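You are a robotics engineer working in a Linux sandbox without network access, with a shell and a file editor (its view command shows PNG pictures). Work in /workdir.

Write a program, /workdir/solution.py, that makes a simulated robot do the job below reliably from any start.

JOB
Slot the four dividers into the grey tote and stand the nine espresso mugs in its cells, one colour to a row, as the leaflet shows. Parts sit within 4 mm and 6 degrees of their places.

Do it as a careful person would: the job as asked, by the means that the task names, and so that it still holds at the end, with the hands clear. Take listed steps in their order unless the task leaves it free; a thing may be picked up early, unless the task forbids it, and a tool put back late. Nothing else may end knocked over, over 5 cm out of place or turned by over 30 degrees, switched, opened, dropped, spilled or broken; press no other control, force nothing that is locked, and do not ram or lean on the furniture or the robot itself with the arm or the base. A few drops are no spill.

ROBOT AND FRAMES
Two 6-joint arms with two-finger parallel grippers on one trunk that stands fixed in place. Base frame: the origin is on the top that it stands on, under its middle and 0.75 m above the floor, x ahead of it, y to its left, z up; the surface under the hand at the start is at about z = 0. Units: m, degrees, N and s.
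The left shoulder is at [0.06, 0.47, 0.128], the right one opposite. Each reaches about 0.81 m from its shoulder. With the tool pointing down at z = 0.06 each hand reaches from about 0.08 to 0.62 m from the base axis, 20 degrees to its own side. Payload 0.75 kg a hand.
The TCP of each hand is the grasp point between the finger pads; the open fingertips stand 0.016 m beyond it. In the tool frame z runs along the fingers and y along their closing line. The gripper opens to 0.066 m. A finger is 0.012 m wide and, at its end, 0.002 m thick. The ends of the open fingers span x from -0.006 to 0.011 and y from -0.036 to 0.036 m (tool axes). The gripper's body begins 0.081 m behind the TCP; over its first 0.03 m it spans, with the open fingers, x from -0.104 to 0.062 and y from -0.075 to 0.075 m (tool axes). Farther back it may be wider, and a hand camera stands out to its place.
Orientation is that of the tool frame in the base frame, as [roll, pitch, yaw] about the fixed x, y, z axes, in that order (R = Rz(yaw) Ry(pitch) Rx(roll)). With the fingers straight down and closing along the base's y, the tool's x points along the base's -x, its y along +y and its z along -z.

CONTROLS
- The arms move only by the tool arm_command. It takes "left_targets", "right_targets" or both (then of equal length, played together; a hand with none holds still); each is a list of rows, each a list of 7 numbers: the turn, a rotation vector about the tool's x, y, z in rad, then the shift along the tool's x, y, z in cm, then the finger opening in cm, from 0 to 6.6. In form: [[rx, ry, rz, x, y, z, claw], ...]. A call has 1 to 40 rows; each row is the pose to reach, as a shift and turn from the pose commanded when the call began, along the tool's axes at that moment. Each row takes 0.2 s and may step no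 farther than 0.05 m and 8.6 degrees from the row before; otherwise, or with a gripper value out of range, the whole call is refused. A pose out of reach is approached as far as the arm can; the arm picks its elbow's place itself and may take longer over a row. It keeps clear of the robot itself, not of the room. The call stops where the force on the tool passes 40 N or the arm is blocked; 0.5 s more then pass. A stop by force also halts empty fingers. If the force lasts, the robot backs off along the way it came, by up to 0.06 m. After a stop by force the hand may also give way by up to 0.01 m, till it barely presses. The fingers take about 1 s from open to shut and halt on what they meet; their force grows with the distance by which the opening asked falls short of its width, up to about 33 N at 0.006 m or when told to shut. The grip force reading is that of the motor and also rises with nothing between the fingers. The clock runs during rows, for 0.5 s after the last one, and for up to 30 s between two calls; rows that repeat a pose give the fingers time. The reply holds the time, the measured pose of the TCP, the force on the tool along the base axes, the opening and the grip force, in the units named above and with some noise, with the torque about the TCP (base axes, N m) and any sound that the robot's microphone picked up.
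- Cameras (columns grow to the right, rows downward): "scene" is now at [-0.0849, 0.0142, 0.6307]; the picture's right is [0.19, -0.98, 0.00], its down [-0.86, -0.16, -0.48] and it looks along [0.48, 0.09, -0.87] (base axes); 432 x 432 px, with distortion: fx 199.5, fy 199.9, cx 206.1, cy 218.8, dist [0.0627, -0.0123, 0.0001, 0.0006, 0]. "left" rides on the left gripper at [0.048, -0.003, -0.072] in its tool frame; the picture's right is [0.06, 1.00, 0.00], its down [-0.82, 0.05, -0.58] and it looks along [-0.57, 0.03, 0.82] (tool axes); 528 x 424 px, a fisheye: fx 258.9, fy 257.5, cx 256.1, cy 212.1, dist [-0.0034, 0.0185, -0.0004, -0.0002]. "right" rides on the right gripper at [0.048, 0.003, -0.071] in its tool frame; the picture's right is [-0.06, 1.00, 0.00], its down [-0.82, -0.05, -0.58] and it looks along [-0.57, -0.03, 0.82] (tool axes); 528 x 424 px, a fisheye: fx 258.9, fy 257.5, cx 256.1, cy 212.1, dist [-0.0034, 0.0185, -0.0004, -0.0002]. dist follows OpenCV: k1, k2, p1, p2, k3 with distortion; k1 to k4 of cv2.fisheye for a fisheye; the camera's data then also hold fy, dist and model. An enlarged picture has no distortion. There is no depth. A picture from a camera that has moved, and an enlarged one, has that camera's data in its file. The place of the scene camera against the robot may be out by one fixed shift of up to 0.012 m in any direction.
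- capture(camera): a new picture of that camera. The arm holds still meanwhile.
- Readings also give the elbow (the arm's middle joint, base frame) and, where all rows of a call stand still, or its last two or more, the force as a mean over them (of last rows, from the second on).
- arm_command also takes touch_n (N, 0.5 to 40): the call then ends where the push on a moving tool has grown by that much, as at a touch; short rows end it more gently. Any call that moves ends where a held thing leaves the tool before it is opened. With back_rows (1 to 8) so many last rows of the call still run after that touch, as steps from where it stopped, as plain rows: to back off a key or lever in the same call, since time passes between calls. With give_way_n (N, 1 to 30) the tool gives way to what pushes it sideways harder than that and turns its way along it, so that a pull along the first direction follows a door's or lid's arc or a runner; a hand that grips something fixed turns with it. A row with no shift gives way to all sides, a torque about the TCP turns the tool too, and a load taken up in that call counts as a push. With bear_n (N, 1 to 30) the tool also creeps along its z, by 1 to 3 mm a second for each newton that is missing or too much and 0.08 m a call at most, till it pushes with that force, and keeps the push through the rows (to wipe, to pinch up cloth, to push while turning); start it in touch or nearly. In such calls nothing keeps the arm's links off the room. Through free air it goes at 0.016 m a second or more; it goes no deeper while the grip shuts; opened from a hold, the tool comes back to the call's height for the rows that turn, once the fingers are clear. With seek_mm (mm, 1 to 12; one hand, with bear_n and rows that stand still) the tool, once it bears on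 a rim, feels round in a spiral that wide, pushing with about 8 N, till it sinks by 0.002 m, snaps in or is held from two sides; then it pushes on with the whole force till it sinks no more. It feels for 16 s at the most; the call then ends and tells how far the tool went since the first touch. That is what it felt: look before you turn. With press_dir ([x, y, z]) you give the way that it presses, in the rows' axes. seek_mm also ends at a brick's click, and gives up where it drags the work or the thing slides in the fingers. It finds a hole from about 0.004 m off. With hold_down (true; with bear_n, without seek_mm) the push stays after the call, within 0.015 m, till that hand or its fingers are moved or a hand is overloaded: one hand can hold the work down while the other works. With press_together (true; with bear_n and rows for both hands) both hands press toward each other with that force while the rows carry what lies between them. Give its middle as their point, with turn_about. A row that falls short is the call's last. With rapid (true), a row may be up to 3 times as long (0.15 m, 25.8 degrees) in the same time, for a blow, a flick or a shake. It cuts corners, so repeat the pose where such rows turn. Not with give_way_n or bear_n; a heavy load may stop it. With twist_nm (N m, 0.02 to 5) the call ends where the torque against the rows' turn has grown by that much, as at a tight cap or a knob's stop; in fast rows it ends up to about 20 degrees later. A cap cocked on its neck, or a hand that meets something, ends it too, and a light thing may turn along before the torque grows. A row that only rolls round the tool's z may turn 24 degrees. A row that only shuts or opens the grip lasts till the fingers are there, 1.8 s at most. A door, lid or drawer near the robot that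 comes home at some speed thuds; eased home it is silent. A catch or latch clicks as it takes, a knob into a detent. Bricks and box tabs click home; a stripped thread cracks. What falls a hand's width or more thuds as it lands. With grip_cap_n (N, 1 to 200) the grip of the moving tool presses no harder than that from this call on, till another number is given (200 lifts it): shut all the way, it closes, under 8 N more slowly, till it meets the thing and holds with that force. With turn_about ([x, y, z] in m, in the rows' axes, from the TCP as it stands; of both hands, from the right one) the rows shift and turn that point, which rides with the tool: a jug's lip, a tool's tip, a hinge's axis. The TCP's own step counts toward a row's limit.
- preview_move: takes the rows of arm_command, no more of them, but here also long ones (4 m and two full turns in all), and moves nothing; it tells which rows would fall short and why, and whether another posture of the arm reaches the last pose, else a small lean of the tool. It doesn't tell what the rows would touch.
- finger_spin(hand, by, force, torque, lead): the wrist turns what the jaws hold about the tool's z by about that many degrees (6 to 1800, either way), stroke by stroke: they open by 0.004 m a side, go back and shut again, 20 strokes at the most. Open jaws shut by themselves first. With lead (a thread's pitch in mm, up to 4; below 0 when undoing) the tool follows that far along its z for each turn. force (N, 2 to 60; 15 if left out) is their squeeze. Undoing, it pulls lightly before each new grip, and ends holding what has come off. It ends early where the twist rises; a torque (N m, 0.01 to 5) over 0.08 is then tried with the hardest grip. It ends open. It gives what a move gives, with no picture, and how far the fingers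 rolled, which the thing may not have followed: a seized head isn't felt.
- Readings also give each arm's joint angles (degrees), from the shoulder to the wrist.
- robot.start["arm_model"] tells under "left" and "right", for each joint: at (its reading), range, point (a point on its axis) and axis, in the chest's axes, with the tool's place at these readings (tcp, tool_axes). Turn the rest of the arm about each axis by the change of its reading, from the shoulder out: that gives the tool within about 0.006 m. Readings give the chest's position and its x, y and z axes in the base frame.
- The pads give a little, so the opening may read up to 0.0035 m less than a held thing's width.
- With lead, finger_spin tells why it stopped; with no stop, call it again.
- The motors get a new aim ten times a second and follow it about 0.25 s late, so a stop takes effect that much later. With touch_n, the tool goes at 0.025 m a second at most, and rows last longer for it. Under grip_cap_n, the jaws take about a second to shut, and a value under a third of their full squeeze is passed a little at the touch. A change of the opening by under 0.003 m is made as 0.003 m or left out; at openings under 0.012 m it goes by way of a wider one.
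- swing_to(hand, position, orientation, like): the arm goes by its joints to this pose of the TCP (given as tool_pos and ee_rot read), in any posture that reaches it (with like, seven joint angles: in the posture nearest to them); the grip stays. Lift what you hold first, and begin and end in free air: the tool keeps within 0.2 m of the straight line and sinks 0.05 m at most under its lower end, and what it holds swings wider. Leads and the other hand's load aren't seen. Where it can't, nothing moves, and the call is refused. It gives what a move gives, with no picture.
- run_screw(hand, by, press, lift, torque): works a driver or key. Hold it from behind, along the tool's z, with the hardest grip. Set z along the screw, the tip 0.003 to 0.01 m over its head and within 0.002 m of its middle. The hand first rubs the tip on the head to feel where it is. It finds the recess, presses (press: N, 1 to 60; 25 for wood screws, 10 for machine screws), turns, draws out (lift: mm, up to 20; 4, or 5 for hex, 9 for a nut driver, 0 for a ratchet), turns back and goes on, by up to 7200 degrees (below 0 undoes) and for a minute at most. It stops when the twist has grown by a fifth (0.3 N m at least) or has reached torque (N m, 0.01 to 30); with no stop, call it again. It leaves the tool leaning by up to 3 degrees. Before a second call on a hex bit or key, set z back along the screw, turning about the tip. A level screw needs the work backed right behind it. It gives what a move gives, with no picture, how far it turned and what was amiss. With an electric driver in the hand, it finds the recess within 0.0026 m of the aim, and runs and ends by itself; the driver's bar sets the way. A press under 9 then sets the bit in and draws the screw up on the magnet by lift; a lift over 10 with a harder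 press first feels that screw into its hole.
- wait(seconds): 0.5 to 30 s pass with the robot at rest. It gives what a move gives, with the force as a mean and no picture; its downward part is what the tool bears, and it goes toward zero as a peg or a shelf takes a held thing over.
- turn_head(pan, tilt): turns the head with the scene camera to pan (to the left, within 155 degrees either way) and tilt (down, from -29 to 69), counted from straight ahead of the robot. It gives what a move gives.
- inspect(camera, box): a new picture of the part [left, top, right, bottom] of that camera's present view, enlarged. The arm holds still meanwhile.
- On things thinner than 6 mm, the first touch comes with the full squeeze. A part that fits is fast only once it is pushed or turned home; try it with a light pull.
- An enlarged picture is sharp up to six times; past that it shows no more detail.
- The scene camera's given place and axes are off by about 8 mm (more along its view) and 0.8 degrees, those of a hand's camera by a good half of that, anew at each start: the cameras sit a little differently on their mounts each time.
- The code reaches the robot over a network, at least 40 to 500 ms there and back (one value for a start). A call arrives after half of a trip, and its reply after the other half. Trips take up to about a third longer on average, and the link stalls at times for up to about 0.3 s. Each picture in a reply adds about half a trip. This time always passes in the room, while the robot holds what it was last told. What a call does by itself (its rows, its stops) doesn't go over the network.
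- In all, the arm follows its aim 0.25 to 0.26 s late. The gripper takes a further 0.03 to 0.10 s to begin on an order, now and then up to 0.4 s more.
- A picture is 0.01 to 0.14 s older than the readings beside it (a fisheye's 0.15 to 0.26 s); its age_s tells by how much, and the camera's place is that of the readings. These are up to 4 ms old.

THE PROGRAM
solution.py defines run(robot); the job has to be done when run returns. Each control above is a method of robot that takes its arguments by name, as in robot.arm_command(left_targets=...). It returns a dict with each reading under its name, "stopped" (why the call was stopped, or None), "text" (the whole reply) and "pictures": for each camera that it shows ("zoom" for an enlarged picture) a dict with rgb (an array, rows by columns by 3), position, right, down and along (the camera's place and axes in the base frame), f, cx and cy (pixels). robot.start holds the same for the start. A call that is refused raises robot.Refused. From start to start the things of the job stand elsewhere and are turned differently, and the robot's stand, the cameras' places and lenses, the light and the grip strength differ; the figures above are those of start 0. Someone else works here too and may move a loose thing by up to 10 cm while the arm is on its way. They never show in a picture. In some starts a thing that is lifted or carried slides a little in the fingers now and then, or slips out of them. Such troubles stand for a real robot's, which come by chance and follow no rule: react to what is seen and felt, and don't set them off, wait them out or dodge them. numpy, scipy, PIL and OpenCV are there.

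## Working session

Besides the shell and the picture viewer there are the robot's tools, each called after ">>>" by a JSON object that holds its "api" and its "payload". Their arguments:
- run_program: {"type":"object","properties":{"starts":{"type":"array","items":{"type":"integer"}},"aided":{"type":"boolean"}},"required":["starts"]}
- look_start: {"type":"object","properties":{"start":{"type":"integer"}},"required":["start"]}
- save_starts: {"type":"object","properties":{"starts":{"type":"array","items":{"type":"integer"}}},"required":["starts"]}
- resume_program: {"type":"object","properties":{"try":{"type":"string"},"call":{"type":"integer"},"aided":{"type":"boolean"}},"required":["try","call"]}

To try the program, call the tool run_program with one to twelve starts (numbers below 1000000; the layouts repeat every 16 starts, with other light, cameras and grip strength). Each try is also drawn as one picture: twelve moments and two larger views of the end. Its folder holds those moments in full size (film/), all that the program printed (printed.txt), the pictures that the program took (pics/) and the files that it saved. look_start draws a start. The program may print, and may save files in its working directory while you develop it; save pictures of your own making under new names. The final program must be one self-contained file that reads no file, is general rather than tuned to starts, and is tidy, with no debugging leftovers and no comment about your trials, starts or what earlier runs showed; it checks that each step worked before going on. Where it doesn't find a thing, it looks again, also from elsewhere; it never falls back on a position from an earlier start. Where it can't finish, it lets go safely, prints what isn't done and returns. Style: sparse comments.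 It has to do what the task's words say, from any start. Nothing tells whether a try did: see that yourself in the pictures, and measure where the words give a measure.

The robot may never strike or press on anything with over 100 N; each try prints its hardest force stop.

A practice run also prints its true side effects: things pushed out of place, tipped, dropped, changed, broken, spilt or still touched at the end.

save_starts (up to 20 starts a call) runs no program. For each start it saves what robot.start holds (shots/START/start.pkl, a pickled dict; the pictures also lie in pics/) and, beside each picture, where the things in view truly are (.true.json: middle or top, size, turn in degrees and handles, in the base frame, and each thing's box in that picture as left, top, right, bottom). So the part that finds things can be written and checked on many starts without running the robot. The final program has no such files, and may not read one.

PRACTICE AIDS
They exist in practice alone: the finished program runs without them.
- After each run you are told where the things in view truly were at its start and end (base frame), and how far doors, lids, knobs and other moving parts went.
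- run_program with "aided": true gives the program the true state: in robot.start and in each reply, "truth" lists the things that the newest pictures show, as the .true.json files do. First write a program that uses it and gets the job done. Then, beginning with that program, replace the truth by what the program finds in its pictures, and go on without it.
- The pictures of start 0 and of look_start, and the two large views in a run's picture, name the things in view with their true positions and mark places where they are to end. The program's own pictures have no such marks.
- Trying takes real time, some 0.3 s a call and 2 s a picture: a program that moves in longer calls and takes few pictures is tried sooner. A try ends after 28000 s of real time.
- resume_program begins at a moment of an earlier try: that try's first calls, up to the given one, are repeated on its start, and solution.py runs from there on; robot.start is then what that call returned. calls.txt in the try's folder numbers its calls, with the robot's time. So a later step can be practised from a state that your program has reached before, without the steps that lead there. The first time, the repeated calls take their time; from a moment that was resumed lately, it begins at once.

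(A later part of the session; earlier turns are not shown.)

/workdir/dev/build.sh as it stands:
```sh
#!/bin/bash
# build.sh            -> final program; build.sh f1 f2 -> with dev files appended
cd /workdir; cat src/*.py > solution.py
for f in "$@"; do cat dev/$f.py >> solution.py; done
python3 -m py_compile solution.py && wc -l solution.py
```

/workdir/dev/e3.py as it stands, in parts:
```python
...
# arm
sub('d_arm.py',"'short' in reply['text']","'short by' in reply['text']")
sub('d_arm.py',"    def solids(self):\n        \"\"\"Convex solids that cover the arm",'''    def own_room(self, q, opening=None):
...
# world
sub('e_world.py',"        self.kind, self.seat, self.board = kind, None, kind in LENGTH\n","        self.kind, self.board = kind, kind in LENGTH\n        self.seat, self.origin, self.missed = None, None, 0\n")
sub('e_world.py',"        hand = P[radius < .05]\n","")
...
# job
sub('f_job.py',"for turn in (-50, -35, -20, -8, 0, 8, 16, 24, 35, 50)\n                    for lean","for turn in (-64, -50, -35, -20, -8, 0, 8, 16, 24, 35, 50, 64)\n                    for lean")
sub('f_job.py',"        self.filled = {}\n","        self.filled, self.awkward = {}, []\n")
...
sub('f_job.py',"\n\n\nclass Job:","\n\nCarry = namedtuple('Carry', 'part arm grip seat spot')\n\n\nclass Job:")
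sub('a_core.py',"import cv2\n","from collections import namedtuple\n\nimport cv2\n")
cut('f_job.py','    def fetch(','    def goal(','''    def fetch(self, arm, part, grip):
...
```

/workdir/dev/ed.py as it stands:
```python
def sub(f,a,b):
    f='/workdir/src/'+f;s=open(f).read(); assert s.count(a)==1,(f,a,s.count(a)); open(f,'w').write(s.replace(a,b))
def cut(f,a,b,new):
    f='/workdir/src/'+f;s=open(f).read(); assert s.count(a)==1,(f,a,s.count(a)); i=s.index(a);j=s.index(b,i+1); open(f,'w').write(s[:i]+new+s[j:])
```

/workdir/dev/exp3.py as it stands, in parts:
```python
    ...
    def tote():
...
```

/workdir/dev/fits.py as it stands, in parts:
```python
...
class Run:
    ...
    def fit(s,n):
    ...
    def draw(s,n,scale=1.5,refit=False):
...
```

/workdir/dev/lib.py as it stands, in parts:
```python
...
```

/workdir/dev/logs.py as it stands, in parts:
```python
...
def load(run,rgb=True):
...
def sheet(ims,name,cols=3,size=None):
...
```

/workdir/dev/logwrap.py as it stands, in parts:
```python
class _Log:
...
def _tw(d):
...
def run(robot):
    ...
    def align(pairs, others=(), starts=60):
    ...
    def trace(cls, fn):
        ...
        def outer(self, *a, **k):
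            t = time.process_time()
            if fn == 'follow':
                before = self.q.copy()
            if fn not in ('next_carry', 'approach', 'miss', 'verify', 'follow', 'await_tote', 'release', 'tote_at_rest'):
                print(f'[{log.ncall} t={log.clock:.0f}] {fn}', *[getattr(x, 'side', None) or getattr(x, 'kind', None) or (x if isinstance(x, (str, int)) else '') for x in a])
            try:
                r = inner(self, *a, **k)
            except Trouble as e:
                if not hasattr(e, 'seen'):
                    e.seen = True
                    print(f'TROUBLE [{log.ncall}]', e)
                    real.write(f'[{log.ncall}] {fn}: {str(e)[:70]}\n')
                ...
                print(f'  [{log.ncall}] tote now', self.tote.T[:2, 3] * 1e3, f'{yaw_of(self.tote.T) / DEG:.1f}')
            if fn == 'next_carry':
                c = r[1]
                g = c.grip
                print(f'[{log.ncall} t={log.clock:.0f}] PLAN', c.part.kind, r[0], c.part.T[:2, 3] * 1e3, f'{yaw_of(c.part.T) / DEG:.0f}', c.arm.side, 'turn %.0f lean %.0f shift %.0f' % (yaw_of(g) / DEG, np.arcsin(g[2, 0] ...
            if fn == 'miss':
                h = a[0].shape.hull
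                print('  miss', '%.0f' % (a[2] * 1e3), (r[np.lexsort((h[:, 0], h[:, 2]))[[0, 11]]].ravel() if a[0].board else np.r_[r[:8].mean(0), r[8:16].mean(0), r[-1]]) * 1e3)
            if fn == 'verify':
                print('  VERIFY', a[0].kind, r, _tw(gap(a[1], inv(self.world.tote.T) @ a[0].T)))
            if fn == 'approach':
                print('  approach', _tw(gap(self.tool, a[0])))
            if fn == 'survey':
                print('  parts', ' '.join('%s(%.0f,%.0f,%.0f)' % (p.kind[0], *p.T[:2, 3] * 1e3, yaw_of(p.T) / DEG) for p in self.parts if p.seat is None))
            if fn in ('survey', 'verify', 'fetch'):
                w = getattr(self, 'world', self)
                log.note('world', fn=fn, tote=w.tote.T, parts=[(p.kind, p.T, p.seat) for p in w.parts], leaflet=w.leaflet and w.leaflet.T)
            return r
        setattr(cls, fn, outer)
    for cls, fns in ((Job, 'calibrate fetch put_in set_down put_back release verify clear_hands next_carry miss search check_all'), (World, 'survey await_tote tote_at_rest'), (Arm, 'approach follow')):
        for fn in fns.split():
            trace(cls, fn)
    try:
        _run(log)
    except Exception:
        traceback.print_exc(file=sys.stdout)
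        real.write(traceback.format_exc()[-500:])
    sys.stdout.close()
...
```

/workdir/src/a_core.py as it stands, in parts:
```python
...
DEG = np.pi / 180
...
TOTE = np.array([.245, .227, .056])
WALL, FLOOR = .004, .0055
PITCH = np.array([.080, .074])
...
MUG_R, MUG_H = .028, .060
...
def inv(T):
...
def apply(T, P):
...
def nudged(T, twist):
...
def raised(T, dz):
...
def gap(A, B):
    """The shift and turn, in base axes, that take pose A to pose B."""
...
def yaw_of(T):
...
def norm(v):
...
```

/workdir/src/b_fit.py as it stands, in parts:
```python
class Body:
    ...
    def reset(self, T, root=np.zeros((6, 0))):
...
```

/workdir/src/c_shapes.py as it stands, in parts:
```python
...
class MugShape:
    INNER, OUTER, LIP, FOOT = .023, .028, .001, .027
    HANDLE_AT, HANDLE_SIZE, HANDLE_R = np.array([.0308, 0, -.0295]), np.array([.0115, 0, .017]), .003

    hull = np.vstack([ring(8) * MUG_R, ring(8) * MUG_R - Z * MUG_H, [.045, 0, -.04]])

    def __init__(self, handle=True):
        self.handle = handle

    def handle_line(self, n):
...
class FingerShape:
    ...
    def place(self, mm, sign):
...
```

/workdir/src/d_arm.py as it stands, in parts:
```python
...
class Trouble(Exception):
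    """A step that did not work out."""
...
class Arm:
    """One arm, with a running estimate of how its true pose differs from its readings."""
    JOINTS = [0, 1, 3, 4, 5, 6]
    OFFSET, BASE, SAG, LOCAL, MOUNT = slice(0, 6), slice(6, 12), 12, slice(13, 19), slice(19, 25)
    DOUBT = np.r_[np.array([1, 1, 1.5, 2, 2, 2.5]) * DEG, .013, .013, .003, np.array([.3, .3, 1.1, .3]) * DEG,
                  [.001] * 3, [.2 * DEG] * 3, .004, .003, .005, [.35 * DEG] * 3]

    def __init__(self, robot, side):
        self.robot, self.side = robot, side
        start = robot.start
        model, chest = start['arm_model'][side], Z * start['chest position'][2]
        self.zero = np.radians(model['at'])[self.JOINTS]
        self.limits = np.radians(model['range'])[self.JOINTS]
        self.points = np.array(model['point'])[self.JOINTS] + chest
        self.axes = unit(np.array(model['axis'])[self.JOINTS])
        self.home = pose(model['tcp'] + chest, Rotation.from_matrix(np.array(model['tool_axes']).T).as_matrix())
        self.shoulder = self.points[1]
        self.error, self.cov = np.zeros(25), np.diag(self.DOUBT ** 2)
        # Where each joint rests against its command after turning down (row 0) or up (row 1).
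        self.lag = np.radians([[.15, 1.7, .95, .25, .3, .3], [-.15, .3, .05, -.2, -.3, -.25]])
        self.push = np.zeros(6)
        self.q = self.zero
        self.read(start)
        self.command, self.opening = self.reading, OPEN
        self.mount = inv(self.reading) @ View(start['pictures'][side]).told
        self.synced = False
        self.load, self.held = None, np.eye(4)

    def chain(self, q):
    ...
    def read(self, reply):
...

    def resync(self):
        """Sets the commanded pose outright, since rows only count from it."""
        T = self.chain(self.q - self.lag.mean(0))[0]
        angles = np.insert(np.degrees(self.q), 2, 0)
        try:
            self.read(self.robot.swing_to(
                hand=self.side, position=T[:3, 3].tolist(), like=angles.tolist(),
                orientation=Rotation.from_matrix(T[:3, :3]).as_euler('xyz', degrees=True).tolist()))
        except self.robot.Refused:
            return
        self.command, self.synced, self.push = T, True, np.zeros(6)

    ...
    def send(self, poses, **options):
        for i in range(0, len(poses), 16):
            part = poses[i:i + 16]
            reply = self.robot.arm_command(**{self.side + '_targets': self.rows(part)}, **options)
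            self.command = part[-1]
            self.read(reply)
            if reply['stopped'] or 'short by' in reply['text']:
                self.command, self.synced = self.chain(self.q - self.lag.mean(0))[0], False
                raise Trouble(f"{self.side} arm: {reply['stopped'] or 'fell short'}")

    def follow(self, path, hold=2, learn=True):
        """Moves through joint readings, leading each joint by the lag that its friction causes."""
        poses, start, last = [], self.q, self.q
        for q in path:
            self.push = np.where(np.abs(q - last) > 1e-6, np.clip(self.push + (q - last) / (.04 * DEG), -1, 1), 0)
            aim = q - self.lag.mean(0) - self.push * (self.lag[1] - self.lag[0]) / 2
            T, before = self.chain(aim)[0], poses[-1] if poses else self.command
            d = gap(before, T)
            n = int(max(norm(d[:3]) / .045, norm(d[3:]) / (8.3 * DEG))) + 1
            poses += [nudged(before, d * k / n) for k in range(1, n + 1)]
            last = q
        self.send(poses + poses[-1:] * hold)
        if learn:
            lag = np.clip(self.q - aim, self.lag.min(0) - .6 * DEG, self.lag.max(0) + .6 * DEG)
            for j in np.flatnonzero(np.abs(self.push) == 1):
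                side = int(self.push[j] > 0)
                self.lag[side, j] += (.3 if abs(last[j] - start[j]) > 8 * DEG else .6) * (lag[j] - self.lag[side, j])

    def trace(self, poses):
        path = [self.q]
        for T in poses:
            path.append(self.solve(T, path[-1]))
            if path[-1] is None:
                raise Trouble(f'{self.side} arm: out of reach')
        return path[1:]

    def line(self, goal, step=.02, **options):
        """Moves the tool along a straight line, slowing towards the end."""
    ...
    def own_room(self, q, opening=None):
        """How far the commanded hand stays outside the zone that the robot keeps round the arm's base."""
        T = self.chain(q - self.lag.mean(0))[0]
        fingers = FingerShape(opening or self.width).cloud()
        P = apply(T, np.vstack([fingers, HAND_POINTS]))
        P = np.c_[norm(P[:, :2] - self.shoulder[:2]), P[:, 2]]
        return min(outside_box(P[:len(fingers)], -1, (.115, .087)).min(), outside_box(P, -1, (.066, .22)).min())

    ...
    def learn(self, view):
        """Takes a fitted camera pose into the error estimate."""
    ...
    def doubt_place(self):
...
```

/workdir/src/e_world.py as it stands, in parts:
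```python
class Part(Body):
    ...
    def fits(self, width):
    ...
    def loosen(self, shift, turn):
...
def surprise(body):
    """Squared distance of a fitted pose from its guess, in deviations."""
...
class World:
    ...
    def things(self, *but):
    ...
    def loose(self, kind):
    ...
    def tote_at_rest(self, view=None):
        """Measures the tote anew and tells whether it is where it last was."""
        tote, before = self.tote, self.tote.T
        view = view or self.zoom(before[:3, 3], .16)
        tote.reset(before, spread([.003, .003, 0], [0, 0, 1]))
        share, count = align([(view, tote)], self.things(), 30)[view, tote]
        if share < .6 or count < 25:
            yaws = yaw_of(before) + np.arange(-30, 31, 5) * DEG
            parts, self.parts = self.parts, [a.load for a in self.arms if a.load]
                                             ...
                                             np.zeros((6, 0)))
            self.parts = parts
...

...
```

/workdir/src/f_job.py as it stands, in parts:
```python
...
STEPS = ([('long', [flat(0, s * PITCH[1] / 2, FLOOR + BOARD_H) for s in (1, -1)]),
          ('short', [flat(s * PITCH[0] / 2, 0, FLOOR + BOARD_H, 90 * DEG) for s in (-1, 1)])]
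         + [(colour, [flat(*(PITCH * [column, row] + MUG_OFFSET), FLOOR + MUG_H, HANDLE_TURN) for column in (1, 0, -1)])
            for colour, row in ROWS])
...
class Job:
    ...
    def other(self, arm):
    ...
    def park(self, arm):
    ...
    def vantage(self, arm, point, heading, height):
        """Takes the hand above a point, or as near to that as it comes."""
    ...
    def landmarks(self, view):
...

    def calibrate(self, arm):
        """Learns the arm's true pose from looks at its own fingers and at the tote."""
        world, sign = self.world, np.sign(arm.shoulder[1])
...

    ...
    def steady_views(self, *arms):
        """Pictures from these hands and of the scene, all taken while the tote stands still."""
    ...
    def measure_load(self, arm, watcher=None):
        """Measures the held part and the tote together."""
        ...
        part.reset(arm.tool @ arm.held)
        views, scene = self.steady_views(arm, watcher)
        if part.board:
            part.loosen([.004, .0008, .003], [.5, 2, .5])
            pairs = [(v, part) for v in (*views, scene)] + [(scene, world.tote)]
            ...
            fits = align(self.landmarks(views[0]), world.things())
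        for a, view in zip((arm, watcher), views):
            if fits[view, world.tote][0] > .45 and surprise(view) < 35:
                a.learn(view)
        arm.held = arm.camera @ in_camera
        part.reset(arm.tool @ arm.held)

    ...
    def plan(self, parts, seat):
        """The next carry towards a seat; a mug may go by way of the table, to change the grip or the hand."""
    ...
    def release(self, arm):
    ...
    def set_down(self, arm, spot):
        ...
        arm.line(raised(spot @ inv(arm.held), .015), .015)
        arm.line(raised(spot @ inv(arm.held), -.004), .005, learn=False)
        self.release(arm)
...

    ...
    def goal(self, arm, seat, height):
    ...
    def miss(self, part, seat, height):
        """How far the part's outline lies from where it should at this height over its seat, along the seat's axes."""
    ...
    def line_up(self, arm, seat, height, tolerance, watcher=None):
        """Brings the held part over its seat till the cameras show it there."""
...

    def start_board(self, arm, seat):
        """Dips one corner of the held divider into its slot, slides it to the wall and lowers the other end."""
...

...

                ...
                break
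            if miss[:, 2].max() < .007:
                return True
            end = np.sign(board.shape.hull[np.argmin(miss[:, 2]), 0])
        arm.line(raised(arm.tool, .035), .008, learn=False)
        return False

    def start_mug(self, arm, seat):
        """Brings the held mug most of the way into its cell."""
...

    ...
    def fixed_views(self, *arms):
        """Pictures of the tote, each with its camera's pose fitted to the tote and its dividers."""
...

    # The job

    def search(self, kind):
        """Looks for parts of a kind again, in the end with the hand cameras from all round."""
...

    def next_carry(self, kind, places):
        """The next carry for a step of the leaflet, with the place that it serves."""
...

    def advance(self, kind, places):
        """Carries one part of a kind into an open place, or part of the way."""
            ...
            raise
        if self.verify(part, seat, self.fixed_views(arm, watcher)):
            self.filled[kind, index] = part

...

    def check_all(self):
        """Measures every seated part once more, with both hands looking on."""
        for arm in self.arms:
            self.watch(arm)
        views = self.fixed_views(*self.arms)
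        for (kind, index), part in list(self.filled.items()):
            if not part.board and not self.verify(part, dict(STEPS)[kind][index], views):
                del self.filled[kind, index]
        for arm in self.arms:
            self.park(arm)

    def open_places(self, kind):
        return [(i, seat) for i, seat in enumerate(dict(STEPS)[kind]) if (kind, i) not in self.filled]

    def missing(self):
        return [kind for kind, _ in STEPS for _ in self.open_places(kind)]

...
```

```bash
cd /workdir && awk '/PLAN blue 0/{f=1} /PLAN blue 1/{f=0} f' runs/014_start12/out.txt | cut -c1-170 | head -40; echo; grep -n -B12 -A6 "TROUBLE \[1269" runs/014_start5/out.txt | cut -c1-170
```

```text
[229 t=311] PLAN blue 0 [197.2 170. ] -136 left turn 0 lean 0 shift -3 stage [150.   0.] 4.2s
[231 t=326] fetch left blue 
    #119 examine v101:b90/103 | v101(2.7 0.3) blue(0.1 1.1)
  approach [-0.5  0.6 -0.1  0.1 -0.2  0.1]
    #120 examine v102:b83/102 | v102(0.5 0.1) blue(0.4 0.3)
[241 t=346] set_down left 
    #121 see_held_mug v103:b78/83 | blue(0.3 0.3)
    #122 tote_at_rest v104:T81/80 | Tote(0.5 0.1)
[257 t=361] PLAN blue 0 [151.4  -0.1] 180 right turn 8 lean 22 shift -5 final 2.8s
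[259 t=374] fetch right blue 
    #128 examine v111:b90/98 | v111(2.6 0.1) blue(0.1 0.0)
  approach [ 0.   0.5  0.  -0.1  0.   0. ]
    #129 examine v112:b1/98 | v112(0.6 0.0) blue(2.9 3.1)
TROUBLE [265] the blue part is not where it was
the blue part is not where it was
[265 t=384] clear_hands
[268 t=393] survey False
  parts y(389,168,-44) b(296,203,-148) r(482,167,-48) y(435,460,112) y(625,289,-116) b(559,435,-132) r(294,356,4) r(459,311,-12) b(106,58,180)
[283 t=393] PLAN blue 0 [106.1  58.3] 180 right turn 8 lean 22 shift -5 final 3.9s
[283 t=393] fetch right blue 
    #171 examine v128:b92/98 | v128(2.2 0.1) blue(0.3 0.7)
  approach [-0.1 -0.3  0.6 -0.2  0.1  0.1]
    #172 examine v129:b81/98 | v129(0.4 0.1) blue(0.3 0.1)
[293 t=421] put_in right 
  approach [ 1.1 -1.2  7.7  0.8 -0.7  0.1]
    #174 see_held_mug v130:b73/82 | blue(0.9 2.7)
    #175 measure_load v130:T89/58,s82/74,l58/123,s74/115,l66/46 | v130(0.6 0.1)
  miss 68 [-1.4  0.9  2.5 -0.1  2.3  2.5 -0.6  1.8  3.5]
  approach [-1.3  1.1  6.7  0.5 -0.4  0.1]
    #177 see_held_mug v132:b74/80 | blue(0.2 0.4)
    #178 measure_load v132:T89/68,s82/82,l57/124,s76/108,l72/41 | v132(0.6 0.1)
  miss 68 [ 0.3 -2.1 -6.3  0.1 -2.  -6.3  0.2 -2.1 -6.5]
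    #180 see_held_mug v134:b77/82 | blue(0.4 2.5)
    #181 measure_load v134:T84/38,s74/93,l60/106,s71/100,l60/55 | v134(0.8 0.2)
  miss 16 [-1.4 -0.8 -6.5 -4.2 -1.  -6.4 -3.3 -1.2 -8.6]
  approach [ 0.3  0.9  0.5 -0.2 -0.3 -0.1]
    #183 see_held_mug v136:b73/82 | blue(0.1 0.9)
    #184 measure_load v136:T83/53,s82/81,l62/128,s79/112,l57/39 | v136(1.6 0.2)
  miss 68 [ 0.4 -1.   9.7  1.1 -0.6  9.7  0.9 -0.6 10.2]
  approach [ 0.3 -0.3 -0.1  0.  -0.2 -0.1]

702-    #956 examine v560:b83/111 | v560(0.9 0.1) blue(0.3 0.7)
703-[1238 t=1546] PLAN blue 0 [461.2  42.5] 49 right turn 8 lean 31 shift -6 final 1.2s
704-[1240 t=1555] fetch right blue 
705-[1251 t=1563] PLAN blue 0 [462.8  41.5] 140 left turn 8 lean -22 shift -0 final 1.1s
706-[1254 t=1574] fetch left blue 
707-    #1007 examine v576:b85/111 | v576(1.9 0.2) blue(0.7 1.8)
708-  approach [ 0.9  0.8 11.2 -0.7 -0.7 -0.1]
709-    #1008 examine v577:b82/105 | v577(1.1 0.0) blue(1.7 0.6)
710-  approach [-0.1 -0.6  6.8 -0.7 -0.7 -0. ]
711-    #1009 examine v578:b83/104 | v578(0.6 0.1) blue(0.1 0.0)
712-  approach [-0.4  0.5  4.1 -0.4 -0.4  0.2]
713-    #1010 examine v579:b83/106 | v579(0.6 0.0) blue(0.2 0.0)
714:TROUBLE [1269] the fingers met something on the way down
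715-the fingers met something on the way down
716-[1269 t=1599] clear_hands
717-[1272 t=1608] survey False
718-  parts y(393,-45,51) b(462,43,50)
719-[1287 t=1608] PLAN blue 0 [461.6  43.2] 50 right turn 8 lean 31 shift -6 final 1.4s
720-[1287 t=1608] fetch right blue 
```

```bash
cd /workdir/dev && cat > t18.py <<'E'
from fits import *
rng=np.random.default_rng(1)
S=[];B=[]
for run in sys.argv[1:]:
    r=Run(run)
    for n,f in r.fits.items():
        if f['who']!='measure_load': continue
        v0=f['pairs'][-1][0]
        for v in {p[0] for p in f['pairs']}:
            if not f['objs'][v]['root'].shape[1]: continue
            res=[x for p,x in zip(f['pairs'],f['res']) if p[0]==v and not f['objs'][p[1]]['root'].shape[1]]
            if not res: continue
            w=np.array([x[1] for x in res]);s=np.array([x[0] for x in res])
            S.append(((s@w)/max(1,w.sum()),w.sum(),s[0],w[0],len(res),n,run))
        if len({p[0] for p in f['pairs']})==1 and n%4==0:
            pairs,others=r.fit(n);a=rng.uniform(0,7);d=np.array([np.cos(a),np.sin(a),0,0,0,0])*rng.uniform(.008,.08)
            view=pairs[0][0];view.reset(nudged(view.guess,d),view.root)
            res=list(align(pairs,others).values());w=np.array([x[1] for x in res]);s=np.array([x[0] for x in res]);B.append(((s@w)/max(1,w.sum()),surprise(view),norm(d)*1e3))
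for s in sorted(S)[:8]: print(s)
print(sorted(s[1] for s in S)[:10], sorted(round(s[2],2) for s in S)[:10])
print(np.array(sorted(B,reverse=True)[:10]),len(B))
E
python3 t18.py 014_start0 014_start1 014_start5 014_start12
```

```text
(np.float64(0.47546114059847866), np.int64(300), np.float64(0.51688625044599), np.int64(138), 2, 62, '014_start1')
(np.float64(0.492980069868444), np.int64(379), np.float64(0.6124886146892329), np.int64(77), 5, 180, '014_start1')
(np.float64(0.49709376325642124), np.int64(299), np.float64(0.5205491139644384), np.int64(137), 2, 64, '014_start1')
(np.float64(0.5019926428986086), np.int64(299), np.float64(0.5166935759798903), np.int64(137), 2, 66, '014_start1')
(np.float64(0.5041039746704215), np.int64(410), np.float64(0.5893838565639734), np.int64(69), 5, 183, '014_start1')
(np.float64(0.5063798659712422), np.int64(280), np.float64(0.4085726244260753), np.int64(64), 5, 578, '014_start1')
(np.float64(0.523370145060391), np.int64(411), np.float64(0.6277170991426804), np.int64(70), 5, 211, '014_start1')
(np.float64(0.5339981819004481), np.int64(263), np.float64(0.5672547803330914), np.int64(20), 5, 684, '014_start1')
[np.int64(20), np.int64(27), np.int64(33), np.int64(37), np.int64(38), np.int64(38), np.int64(40), np.int64(41), np.int64(43), np.int64(49)] [np.float64(0.31), np.float64(0.33), np.float64(0.39), np.float64(0.39), np.float64(0.4), np.float64(0.41), np.float64(0.44), np.float64(0.48), np.float64(0.52), np.float64(0.52)]
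[[ 0.75 37.58  8.51]
 [ 0.61 53.39  9.76]
 [ 0.45  3.81 20.86]
 [ 0.42 34.99  9.98]
 [ 0.32 13.9  17.26]
 [ 0.31  6.81 13.27]
 [ 0.29 14.17 38.33]
 [ 0.28  1.91 12.49]
 [ 0.26 40.38 26.89]
 [ 0.2  23.34 13.87]] 68
```

```bash
cd /workdir/dev && python3 - <<'E'
from ed import *
# lag model
sub('d_arm.py',"""                  [.001] * 3, [.2 * DEG] * 3, .004, .003, .005, [.35 * DEG] * 3]
""","""                  [.001] * 3, [.2 * DEG] * 3, .004, .003, .005, [.35 * DEG] * 3]
    # How far each joint rests from its command: by itself, by friction, per metre of lever, by friction under it.
    LAG = np.radians([[-.02, -.14, -.48, -.03, .08, -.02], [-.13, -.04, -.1, -.2, -.18, -.14],
                      [0, 2.7, 2.65, 9.7, 3.6, 6.8], [0, -1.6, -1.1, 0, 0, 0]])
""")
cut('d_arm.py',"        # Where each joint rests against","        self.q = self.zero\n","""        self.extra_lag, self.push = np.zeros((2, 6)), np.zeros(6)
        self.load, self.held = None, np.eye(4)
""")
sub('d_arm.py',"""        self.synced = False
        self.load, self.held = None, np.eye(4)
""","""        self.synced = False
""")
sub('d_arm.py',"""    def resync(self):
        \"\"\"Sets the commanded pose outright, since rows only count from it.\"\"\"
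        T = self.chain(self.q - self.lag.mean(0))[0]
""","""    def aim(self, q, push=0):
        \"\"\"The pose to command so that the joints come to rest at q after turning the way of push.\"\"\"
        T, J, joints = self.chain(q)
        lever = np.cross(T[:3, 3] - .12 * T[:3, 2] - joints, J[3:].T)[:, 2]
        weight = 1.09 if self.load and not self.load.board else 1
        rest, friction, sag, drag = self.LAG
        rest, friction = self.extra_lag + (rest + sag * lever * weight, friction + drag * np.abs(lever))
        return self.chain(q - rest - push * friction)[0]

    def resync(self):
        \"\"\"Sets the commanded pose outright, since rows only count from it.\"\"\"
        T = self.aim(self.q)
""")
sub('d_arm.py',"self.command, self.synced = self.chain(self.q - self.lag.mean(0))[0], False","self.command, self.synced = self.aim(self.q), False")
cut('d_arm.py',"        poses, start, last = [], self.q, self.q\n","    def trace(self","""        poses, last = [], self.q
        for q in path:
            self.push = np.where(np.abs(q - last) > 1e-6, np.clip(self.push + (q - last) / (.04 * DEG), -1, 1), 0)
            before = poses[-1] if poses else self.command
            d = gap(before, self.aim(q, self.push))
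            n = int(max(norm(d[:3]) / .045, norm(d[3:]) / (8.3 * DEG))) + 1
            poses += [nudged(before, d * k / n) for k in range(1, n + 1)]
            last = q
        self.send(poses + poses[-1:] * hold)
        if learn:
            off = np.clip(self.q - last, -.8 * DEG, .8 * DEG) * (np.abs(self.push) == 1)
            self.extra_lag += (.12 * off, .04 * off * self.push)

""")
sub('d_arm.py',"        T = self.chain(q - self.lag.mean(0))[0]\n        fingers","        T = self.aim(q)\n        fingers")
sub('a_core.py',"WALL, FLOOR = .004, .0055","WALL, FLOOR = .004, .006")
sub('c_shapes.py',"INNER, OUTER, LIP, FOOT = .023, .028, .001, .027","INNER, OUTER, LIP, FOOT = .0235, .0277, .001, .027")

# tote mostly hidden
sub('e_world.py',"""        if share < .6 or count < 25:
""","""        if count < 25 and (share > .5 or count < 10):
            tote.T = before
        elif share < .6:
""")

sub('f_job.py',"""    def calibrate(self, arm):
""","""    def learn_from_tote(self, arm, view, fits):
        shares, counts = np.transpose([fits[view, mark] for _, mark in self.landmarks(view)])
        matched = shares @ counts > .36 * counts.sum() > 6 and surprise(view) < 35
        if matched:
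            arm.learn(view)
        return matched

    def calibrate(self, arm):
""")
cut('f_job.py',"        for a, view in zip((arm, watcher), views):\n","        arm.held = arm.camera @ in_camera","""        if not any([self.learn_from_tote(a, view, fits) for a, view in zip((arm, watcher), views)]):
            arm.doubt_place()
            raise Trouble('the tote is not where it was')
""")
sub('f_job.py',"        arm.line(raised(spot @ inv(arm.held), -.004), .005, learn=False)","        arm.line(spot @ inv(arm.held), .005, learn=False)")
cut('f_job.py',"    def start_mug(self","    # The job","""    def astray(self, mug, seat):
        \"\"\"How far a mug's foot is from its place, as a share of what the job allows.\"\"\"
        off, foot = inv(self.world.tote.T @ seat) @ mug.T, np.array([[0, 0, -MUG_H], [.0085, 0, -MUG_H]])
        return max(norm((apply(off, foot) - foot)[:, :2]).max() / .004, abs(yaw_of(off)) / (6 * DEG))

    def lower_mug(self, arm, seat):
        \"\"\"Lowers the held mug to the floor of its cell, and anew while it lands off its place.\"\"\"
        self.line_up(arm, seat, .068, (.0022, .0022, .01))
        arm.line(self.goal(arm, seat, .02), .009)
        self.measure_load(arm)
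        for attempt in range(5):
            if self.astray(arm.load, seat) > 1:
                break
            arm.line(self.goal(arm, seat, .0005), .006, learn=False)
            self.measure_load(arm)
            height = self.miss(arm.load, seat, 0)[:, 2].min()
            if self.astray(arm.load, seat) < .33 + .06 * attempt and height < .004:
                return True
            arm.line(self.goal(arm, seat, .024), .008, learn=False)
        arm.line(raised(arm.tool, .05), .009)
        return False

    def put_in(self, arm, seat):
        part = arm.load
        if not any((self.lower_board if part.board else self.lower_mug)(arm, seat) for _ in range(6)):
            raise Trouble(f'the {part.kind} part does not go into its place')
        self.release(arm)
        part.seat = seat
        part.reset(self.world.tote.T @ seat)

    def verify(self, part, seat, views, share=.6):
        \"\"\"Whether these pictures show a part in its seat; if not, it counts as loose again.\"\"\"
        world, part.seat = self.world, None
        part.loosen(*(([.0005, .001, .002], [.5, 1, .4]) if part.board else ([.002, .002, 0], [0, 0, 4])))
        pairs = [(view, part) for view in views]
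        fits = align(pairs + [pair for view in views for pair in self.landmarks(view)], world.things())
        if any(fits[pair][0] > .4 and fits[pair][1] > 20 for pair in pairs):
            if part.board and np.abs(self.miss(part, seat, 0)[:, 1:]).max() < .003:
                part.seat = seat
            elif not part.board and self.astray(part, seat) < share:
                part.seat = inv(world.tote.T) @ part.T
        part.reset(part.T if part.seat is None else world.tote.T @ part.seat)
        return part.seat is not None

""")
sub('f_job.py',"def start_board(","def lower_board(")
sub('f_job.py',"""            if miss[:, 2].max() < .007:
                return True
""","""            if miss[:, 2].max() < .007:
                arm.line(self.goal(arm, seat, -.002), .006, learn=False)
                return True
""")
cut('f_job.py',"    def next_carry(self","    def advance(self","""    def occupants(self, seat):
        \"\"\"The parts that stand in or across a seat without having been found right there.\"\"\"
        back = inv(self.world.tote.T @ seat)
        return [p for p in self.world.parts if p.seat is None and norm(apply(back, p.T[:3, 3])[:2]) < .03]

    def next_carry(self, kind, places):
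        \"\"\"The next carry for a step of the leaflet, with the place that it serves.\"\"\"
        world = self.world
        if not world.loose(kind):
            self.search(kind)
        if not world.loose(kind):
            raise Trouble(f'no {kind} part is to be seen')
        taken = {index: self.occupants(seat) for index, seat in places}
        options = [(index, seat, [p for p in taken[index] if p.kind == kind]) for index, seat in places]
        outside = [p for p in world.loose(kind) if not any(p in parts for parts in taken.values())]
        seated = [p for p in self.filled.values() if p.kind == kind and p.board]
        options += [(index, seat, parts) for parts in (outside, seated) for index, seat in places if not taken[index]]
        for index, seat, parts in options:
            carry = parts and self.plan(parts, seat)
            if carry:
                return index, carry
        raise Trouble(f'no {kind} part can be brought to its place')

""")
sub('f_job.py',"self.verify(part, seat, self.fixed_views(arm, watcher))","self.verify(part, seat, self.steady_views(arm, watcher)[0])")
cut('f_job.py',"    def check_all(self)","    def open_places","""    def check_all(self):
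        \"\"\"Measures every mug in the tote once more, from above with each hand.\"\"\"
        views = []
        for arm in self.arms:
            self.park(self.other(arm))
            self.vantage(arm, self.world.tote.T[:3, 3] - X * .03, np.pi, .18)
            views += self.steady_views(arm)[0]
        self.park(arm)
        for kind, seats in STEPS[2:]:
            for index, seat in enumerate(seats):
                mug = self.filled.pop((kind, index), None)
                for mug in [mug] if mug else self.occupants(seat):
                    if mug.kind == kind and self.verify(mug, seat, views, .8):
                        self.filled[kind, index] = mug

""")
s=open('logwrap.py').read()
s=s.replace("""            if fn == 'verify':
                print('  VERIFY', a[0].kind, r,""","""            if fn == 'astray':
                print('  astray %.2f' % r)
            if fn == 'verify':
                print('  VERIFY', a[0].kind, r,""").replace("('next_carry', 'approach', 'miss',","('next_carry', 'astray', 'approach', 'miss',").replace("next_carry miss search","next_carry astray miss search")
open('logwrap.py','w').write(s)
E
cd /workdir && dev/build.sh logwrap && python3 -c "import solution" && grep -n "lag" src/*.py && cat > dev/t19.py <<'E'
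# replay the verify fits of boards and mugs with hand views only
from fits import *
for run in sys.argv[1:]:
    r=Run(run)
    for n,f in r.fits.items():
        if f['who']!='verify' or r.fits[n-1]['who']!='fixed_views': continue
        pairs,others=r.fit(n);part=pairs[0][1]
        if not isinstance(part.shape,BoardShape): continue
        marks,oth=r.fit(n-1)
        m=[b for b in oth if b.name==part.name and norm(b.T[:3,3]-part.guess[:3,3])<.01][0]
        m.reset(part.guess,part.root);views=[v for v in dict.fromkeys(p[0] for p in marks) if v.fisheye]
        res=align([p for p in marks if p[0] in views],oth)
        d=apply(inv(m.guess)@m.T,m.shape.hull)-m.shape.hull
        print(run,m.name,[('%.2f'%res[v,m][0],res[v,m][1]) for v in views],np.abs(d).max(0)*1e3,'old',np.abs(apply(inv(part.guess)@part.T,m.shape.hull)-m.shape.hull).max(0)*1e3)
E
cd dev && python3 t19.py 014_start0 014_start1 014_start5 014_start12
```

```text
1782 solution.py
src/d_arm.py:43:        self.extra_lag, self.push = np.zeros((2, 6)), np.zeros(6)
src/d_arm.py:126:        rest, friction = self.extra_lag + (rest + sag * lever * weight, friction + drag * np.abs(lever))
src/d_arm.py:156:        """Moves through joint readings, leading each joint by the lag that its friction causes."""
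src/d_arm.py:168:            self.extra_lag += (.12 * off, .04 * off * self.push)
014_start0 long [('0.90', 67), ('0.63', 158)] [0.58 0.88 1.84] old [1.18 0.23 0.6 ]
014_start0 long [('0.92', 75), ('0.92', 73)] [0.11 0.37 1.57] old [1.64 0.32 1.52]
014_start0 short [('0.93', 73), ('0.67', 136)] [1.6  1.28 1.48] old [1.6  0.85 1.26]
014_start0 short [('0.88', 66), ('0.67', 143)] [1.43 1.63 1.01] old [1.51 1.1  0.73]
014_start1 long [('0.81', 76), ('0.61', 162)] [0.78 1.29 2.88] old [1.5  0.35 0.36]
014_start1 long [('0.89', 74), ('0.78', 85)] [1.4  0.89 6.85] old [1.27 0.36 1.04]
014_start1 short [('0.89', 76), ('0.59', 144)] [0.71 1.21 2.93] old [0.93 0.27 0.72]
014_start1 short [('0.89', 65), ('0.63', 149)] [1.24 1.02 2.06] old [1.12 0.63 1.63]
014_start5 long [('0.88', 69), ('0.60', 165)] [1.02 1.27 0.48] old [0.88 0.77 0.45]
014_start5 long [('0.87', 67), ('0.61', 166)] [1.03 1.51 0.8 ] old [0.97 0.79 0.62]
014_start5 short [('0.98', 59), ('0.94', 58)] [0.31 0.8  1.06] old [0.92 0.42 0.19]
014_start5 short [('0.93', 59), ('0.71', 130)] [0.43 1.53 3.  ] old [1.37 1.16 0.78]
014_start12 long [('0.89', 72), ('0.66', 156)] [0.13 1.44 1.1 ] old [0.22 0.7  0.39]
014_start12 long [('0.79', 80), ('0.65', 158)] [0.16 0.89 1.04] old [0.18 0.4  0.65]
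014_start12 short [('0.94', 66), ('0.67', 131)] [0.45 0.84 1.89] old [1.83 0.88 0.66]
014_start12 short [('0.89', 80), ('0.65', 98)] [0.55 0.81 1.95] old [1.23 1.   0.87]
```

```bash
cd /workdir/dev && sed -i 's/ if v.fisheye\]/]/' t19.py && python3 t19.py 014_start0 014_start1 014_start5 014_start12 && python3 - <<'E'
from fits import *
r=Run('014_start1')
ns=[n for n,f in r.fits.items() if f['who']=='fixed_views'][1]
sheet(r.draw(ns,1.25),'a',3)
E
```

```text
014_start0 long [('0.86', 67), ('0.62', 161), ('0.59', 151)] [0.98 0.83 0.42] old [1.18 0.23 0.6 ]
014_start0 long [('0.90', 76), ('0.88', 74), ('0.66', 130)] [1.7  0.63 2.42] old [1.64 0.32 1.52]
014_start0 short [('0.92', 73), ('0.67', 136), ('0.61', 17)] [1.59 0.91 1.68] old [1.6  0.85 1.26]
014_start0 short [('0.86', 66), ('0.66', 143), ('0.87', 60)] [1.34 1.4  1.02] old [1.51 1.1  0.73]
014_start1 long [('0.87', 70), ('0.55', 161), ('0.55', 140)] [0.72 1.19 0.71] old [1.5  0.35 0.36]
014_start1 long [('0.82', 74), ('0.67', 84), ('0.61', 155)] [1.51 0.69 1.51] old [1.27 0.36 1.04]
014_start1 short [('0.89', 77), ('0.59', 142), ('0.41', 6)] [0.71 1.19 3.12] old [0.93 0.27 0.72]
014_start1 short [('0.88', 65), ('0.62', 150), ('0.91', 37)] [1.31 0.68 2.09] old [1.12 0.63 1.63]
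014_start5 long [('0.88', 69), ('0.60', 165), ('0.60', 27)] [1.07 0.96 0.51] old [0.88 0.77 0.45]
014_start5 long [('0.83', 67), ('0.62', 166), ('0.62', 76)] [0.99 1.13 0.77] old [0.97 0.79 0.62]
014_start5 short [('0.88', 59), ('0.90', 58), ('0.83', 123)] [0.92 0.77 0.95] old [0.92 0.42 0.19]
014_start5 short [('0.91', 59), ('0.66', 133), ('0.83', 126)] [1.27 1.71 0.94] old [1.37 1.16 0.78]
014_start12 long [('0.81', 78), ('0.65', 156), ('0.89', 14)] [0.12 1.12 0.92] old [0.22 0.7  0.39]
014_start12 long [('0.78', 80), ('0.64', 158), ('0.96', 33)] [0.14 0.6  0.93] old [0.18 0.4  0.65]
014_start12 short [('0.92', 66), ('0.55', 131), ('0.77', 127)] [2.   1.26 2.06] old [1.83 0.88 0.66]
014_start12 short [('0.84', 80), ('0.57', 97), ('0.77', 133)] [1.5  1.56 0.85] old [1.23 1.   0.87]
```

View /workdir/tmp/a.png

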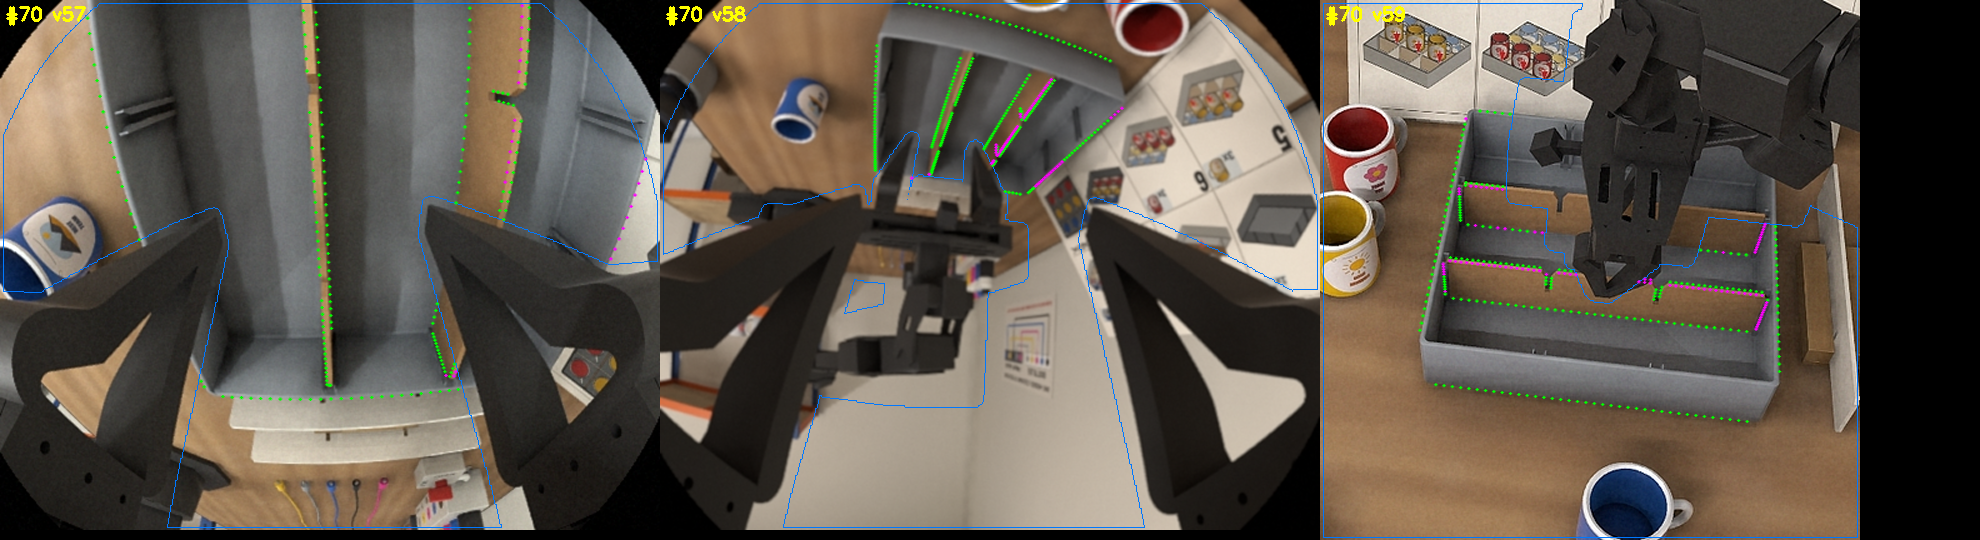

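```bash
cd /workdir/dev && python3 - <<'E'
from ed import *
sub('f_job.py',"""        if self.verify(part, seat, self.steady_views(arm, watcher)[0]):
""","""        views, scene = self.steady_views(arm, watcher)
        if self.verify(part, seat, views + [scene] * part.board):
""")
sub('f_job.py',"np.abs(self.miss(part, seat, 0)[:, 1:]).max() < .003:","(np.abs(self.miss(part, seat, 0)[:, 1:]) < (.003, .0045)).all():")
s=open('logwrap.py').read()
s=s.replace("""            if fn == 'astray':
                print('  astray %.2f' % r)""","""            if fn == 'astray' and sys._getframe(1).f_code.co_name != 'verify':
                print('  astray %.2f' % r, _tw(gap(np.eye(4), inv(self.world.tote.T @ a[1]) @ a[0].T)))""")
open('logwrap.py','w').write(s)
E
cd /workdir && dev/build.sh logwrap && python3 -c "import solution"
```

```text
1783 solution.py
```

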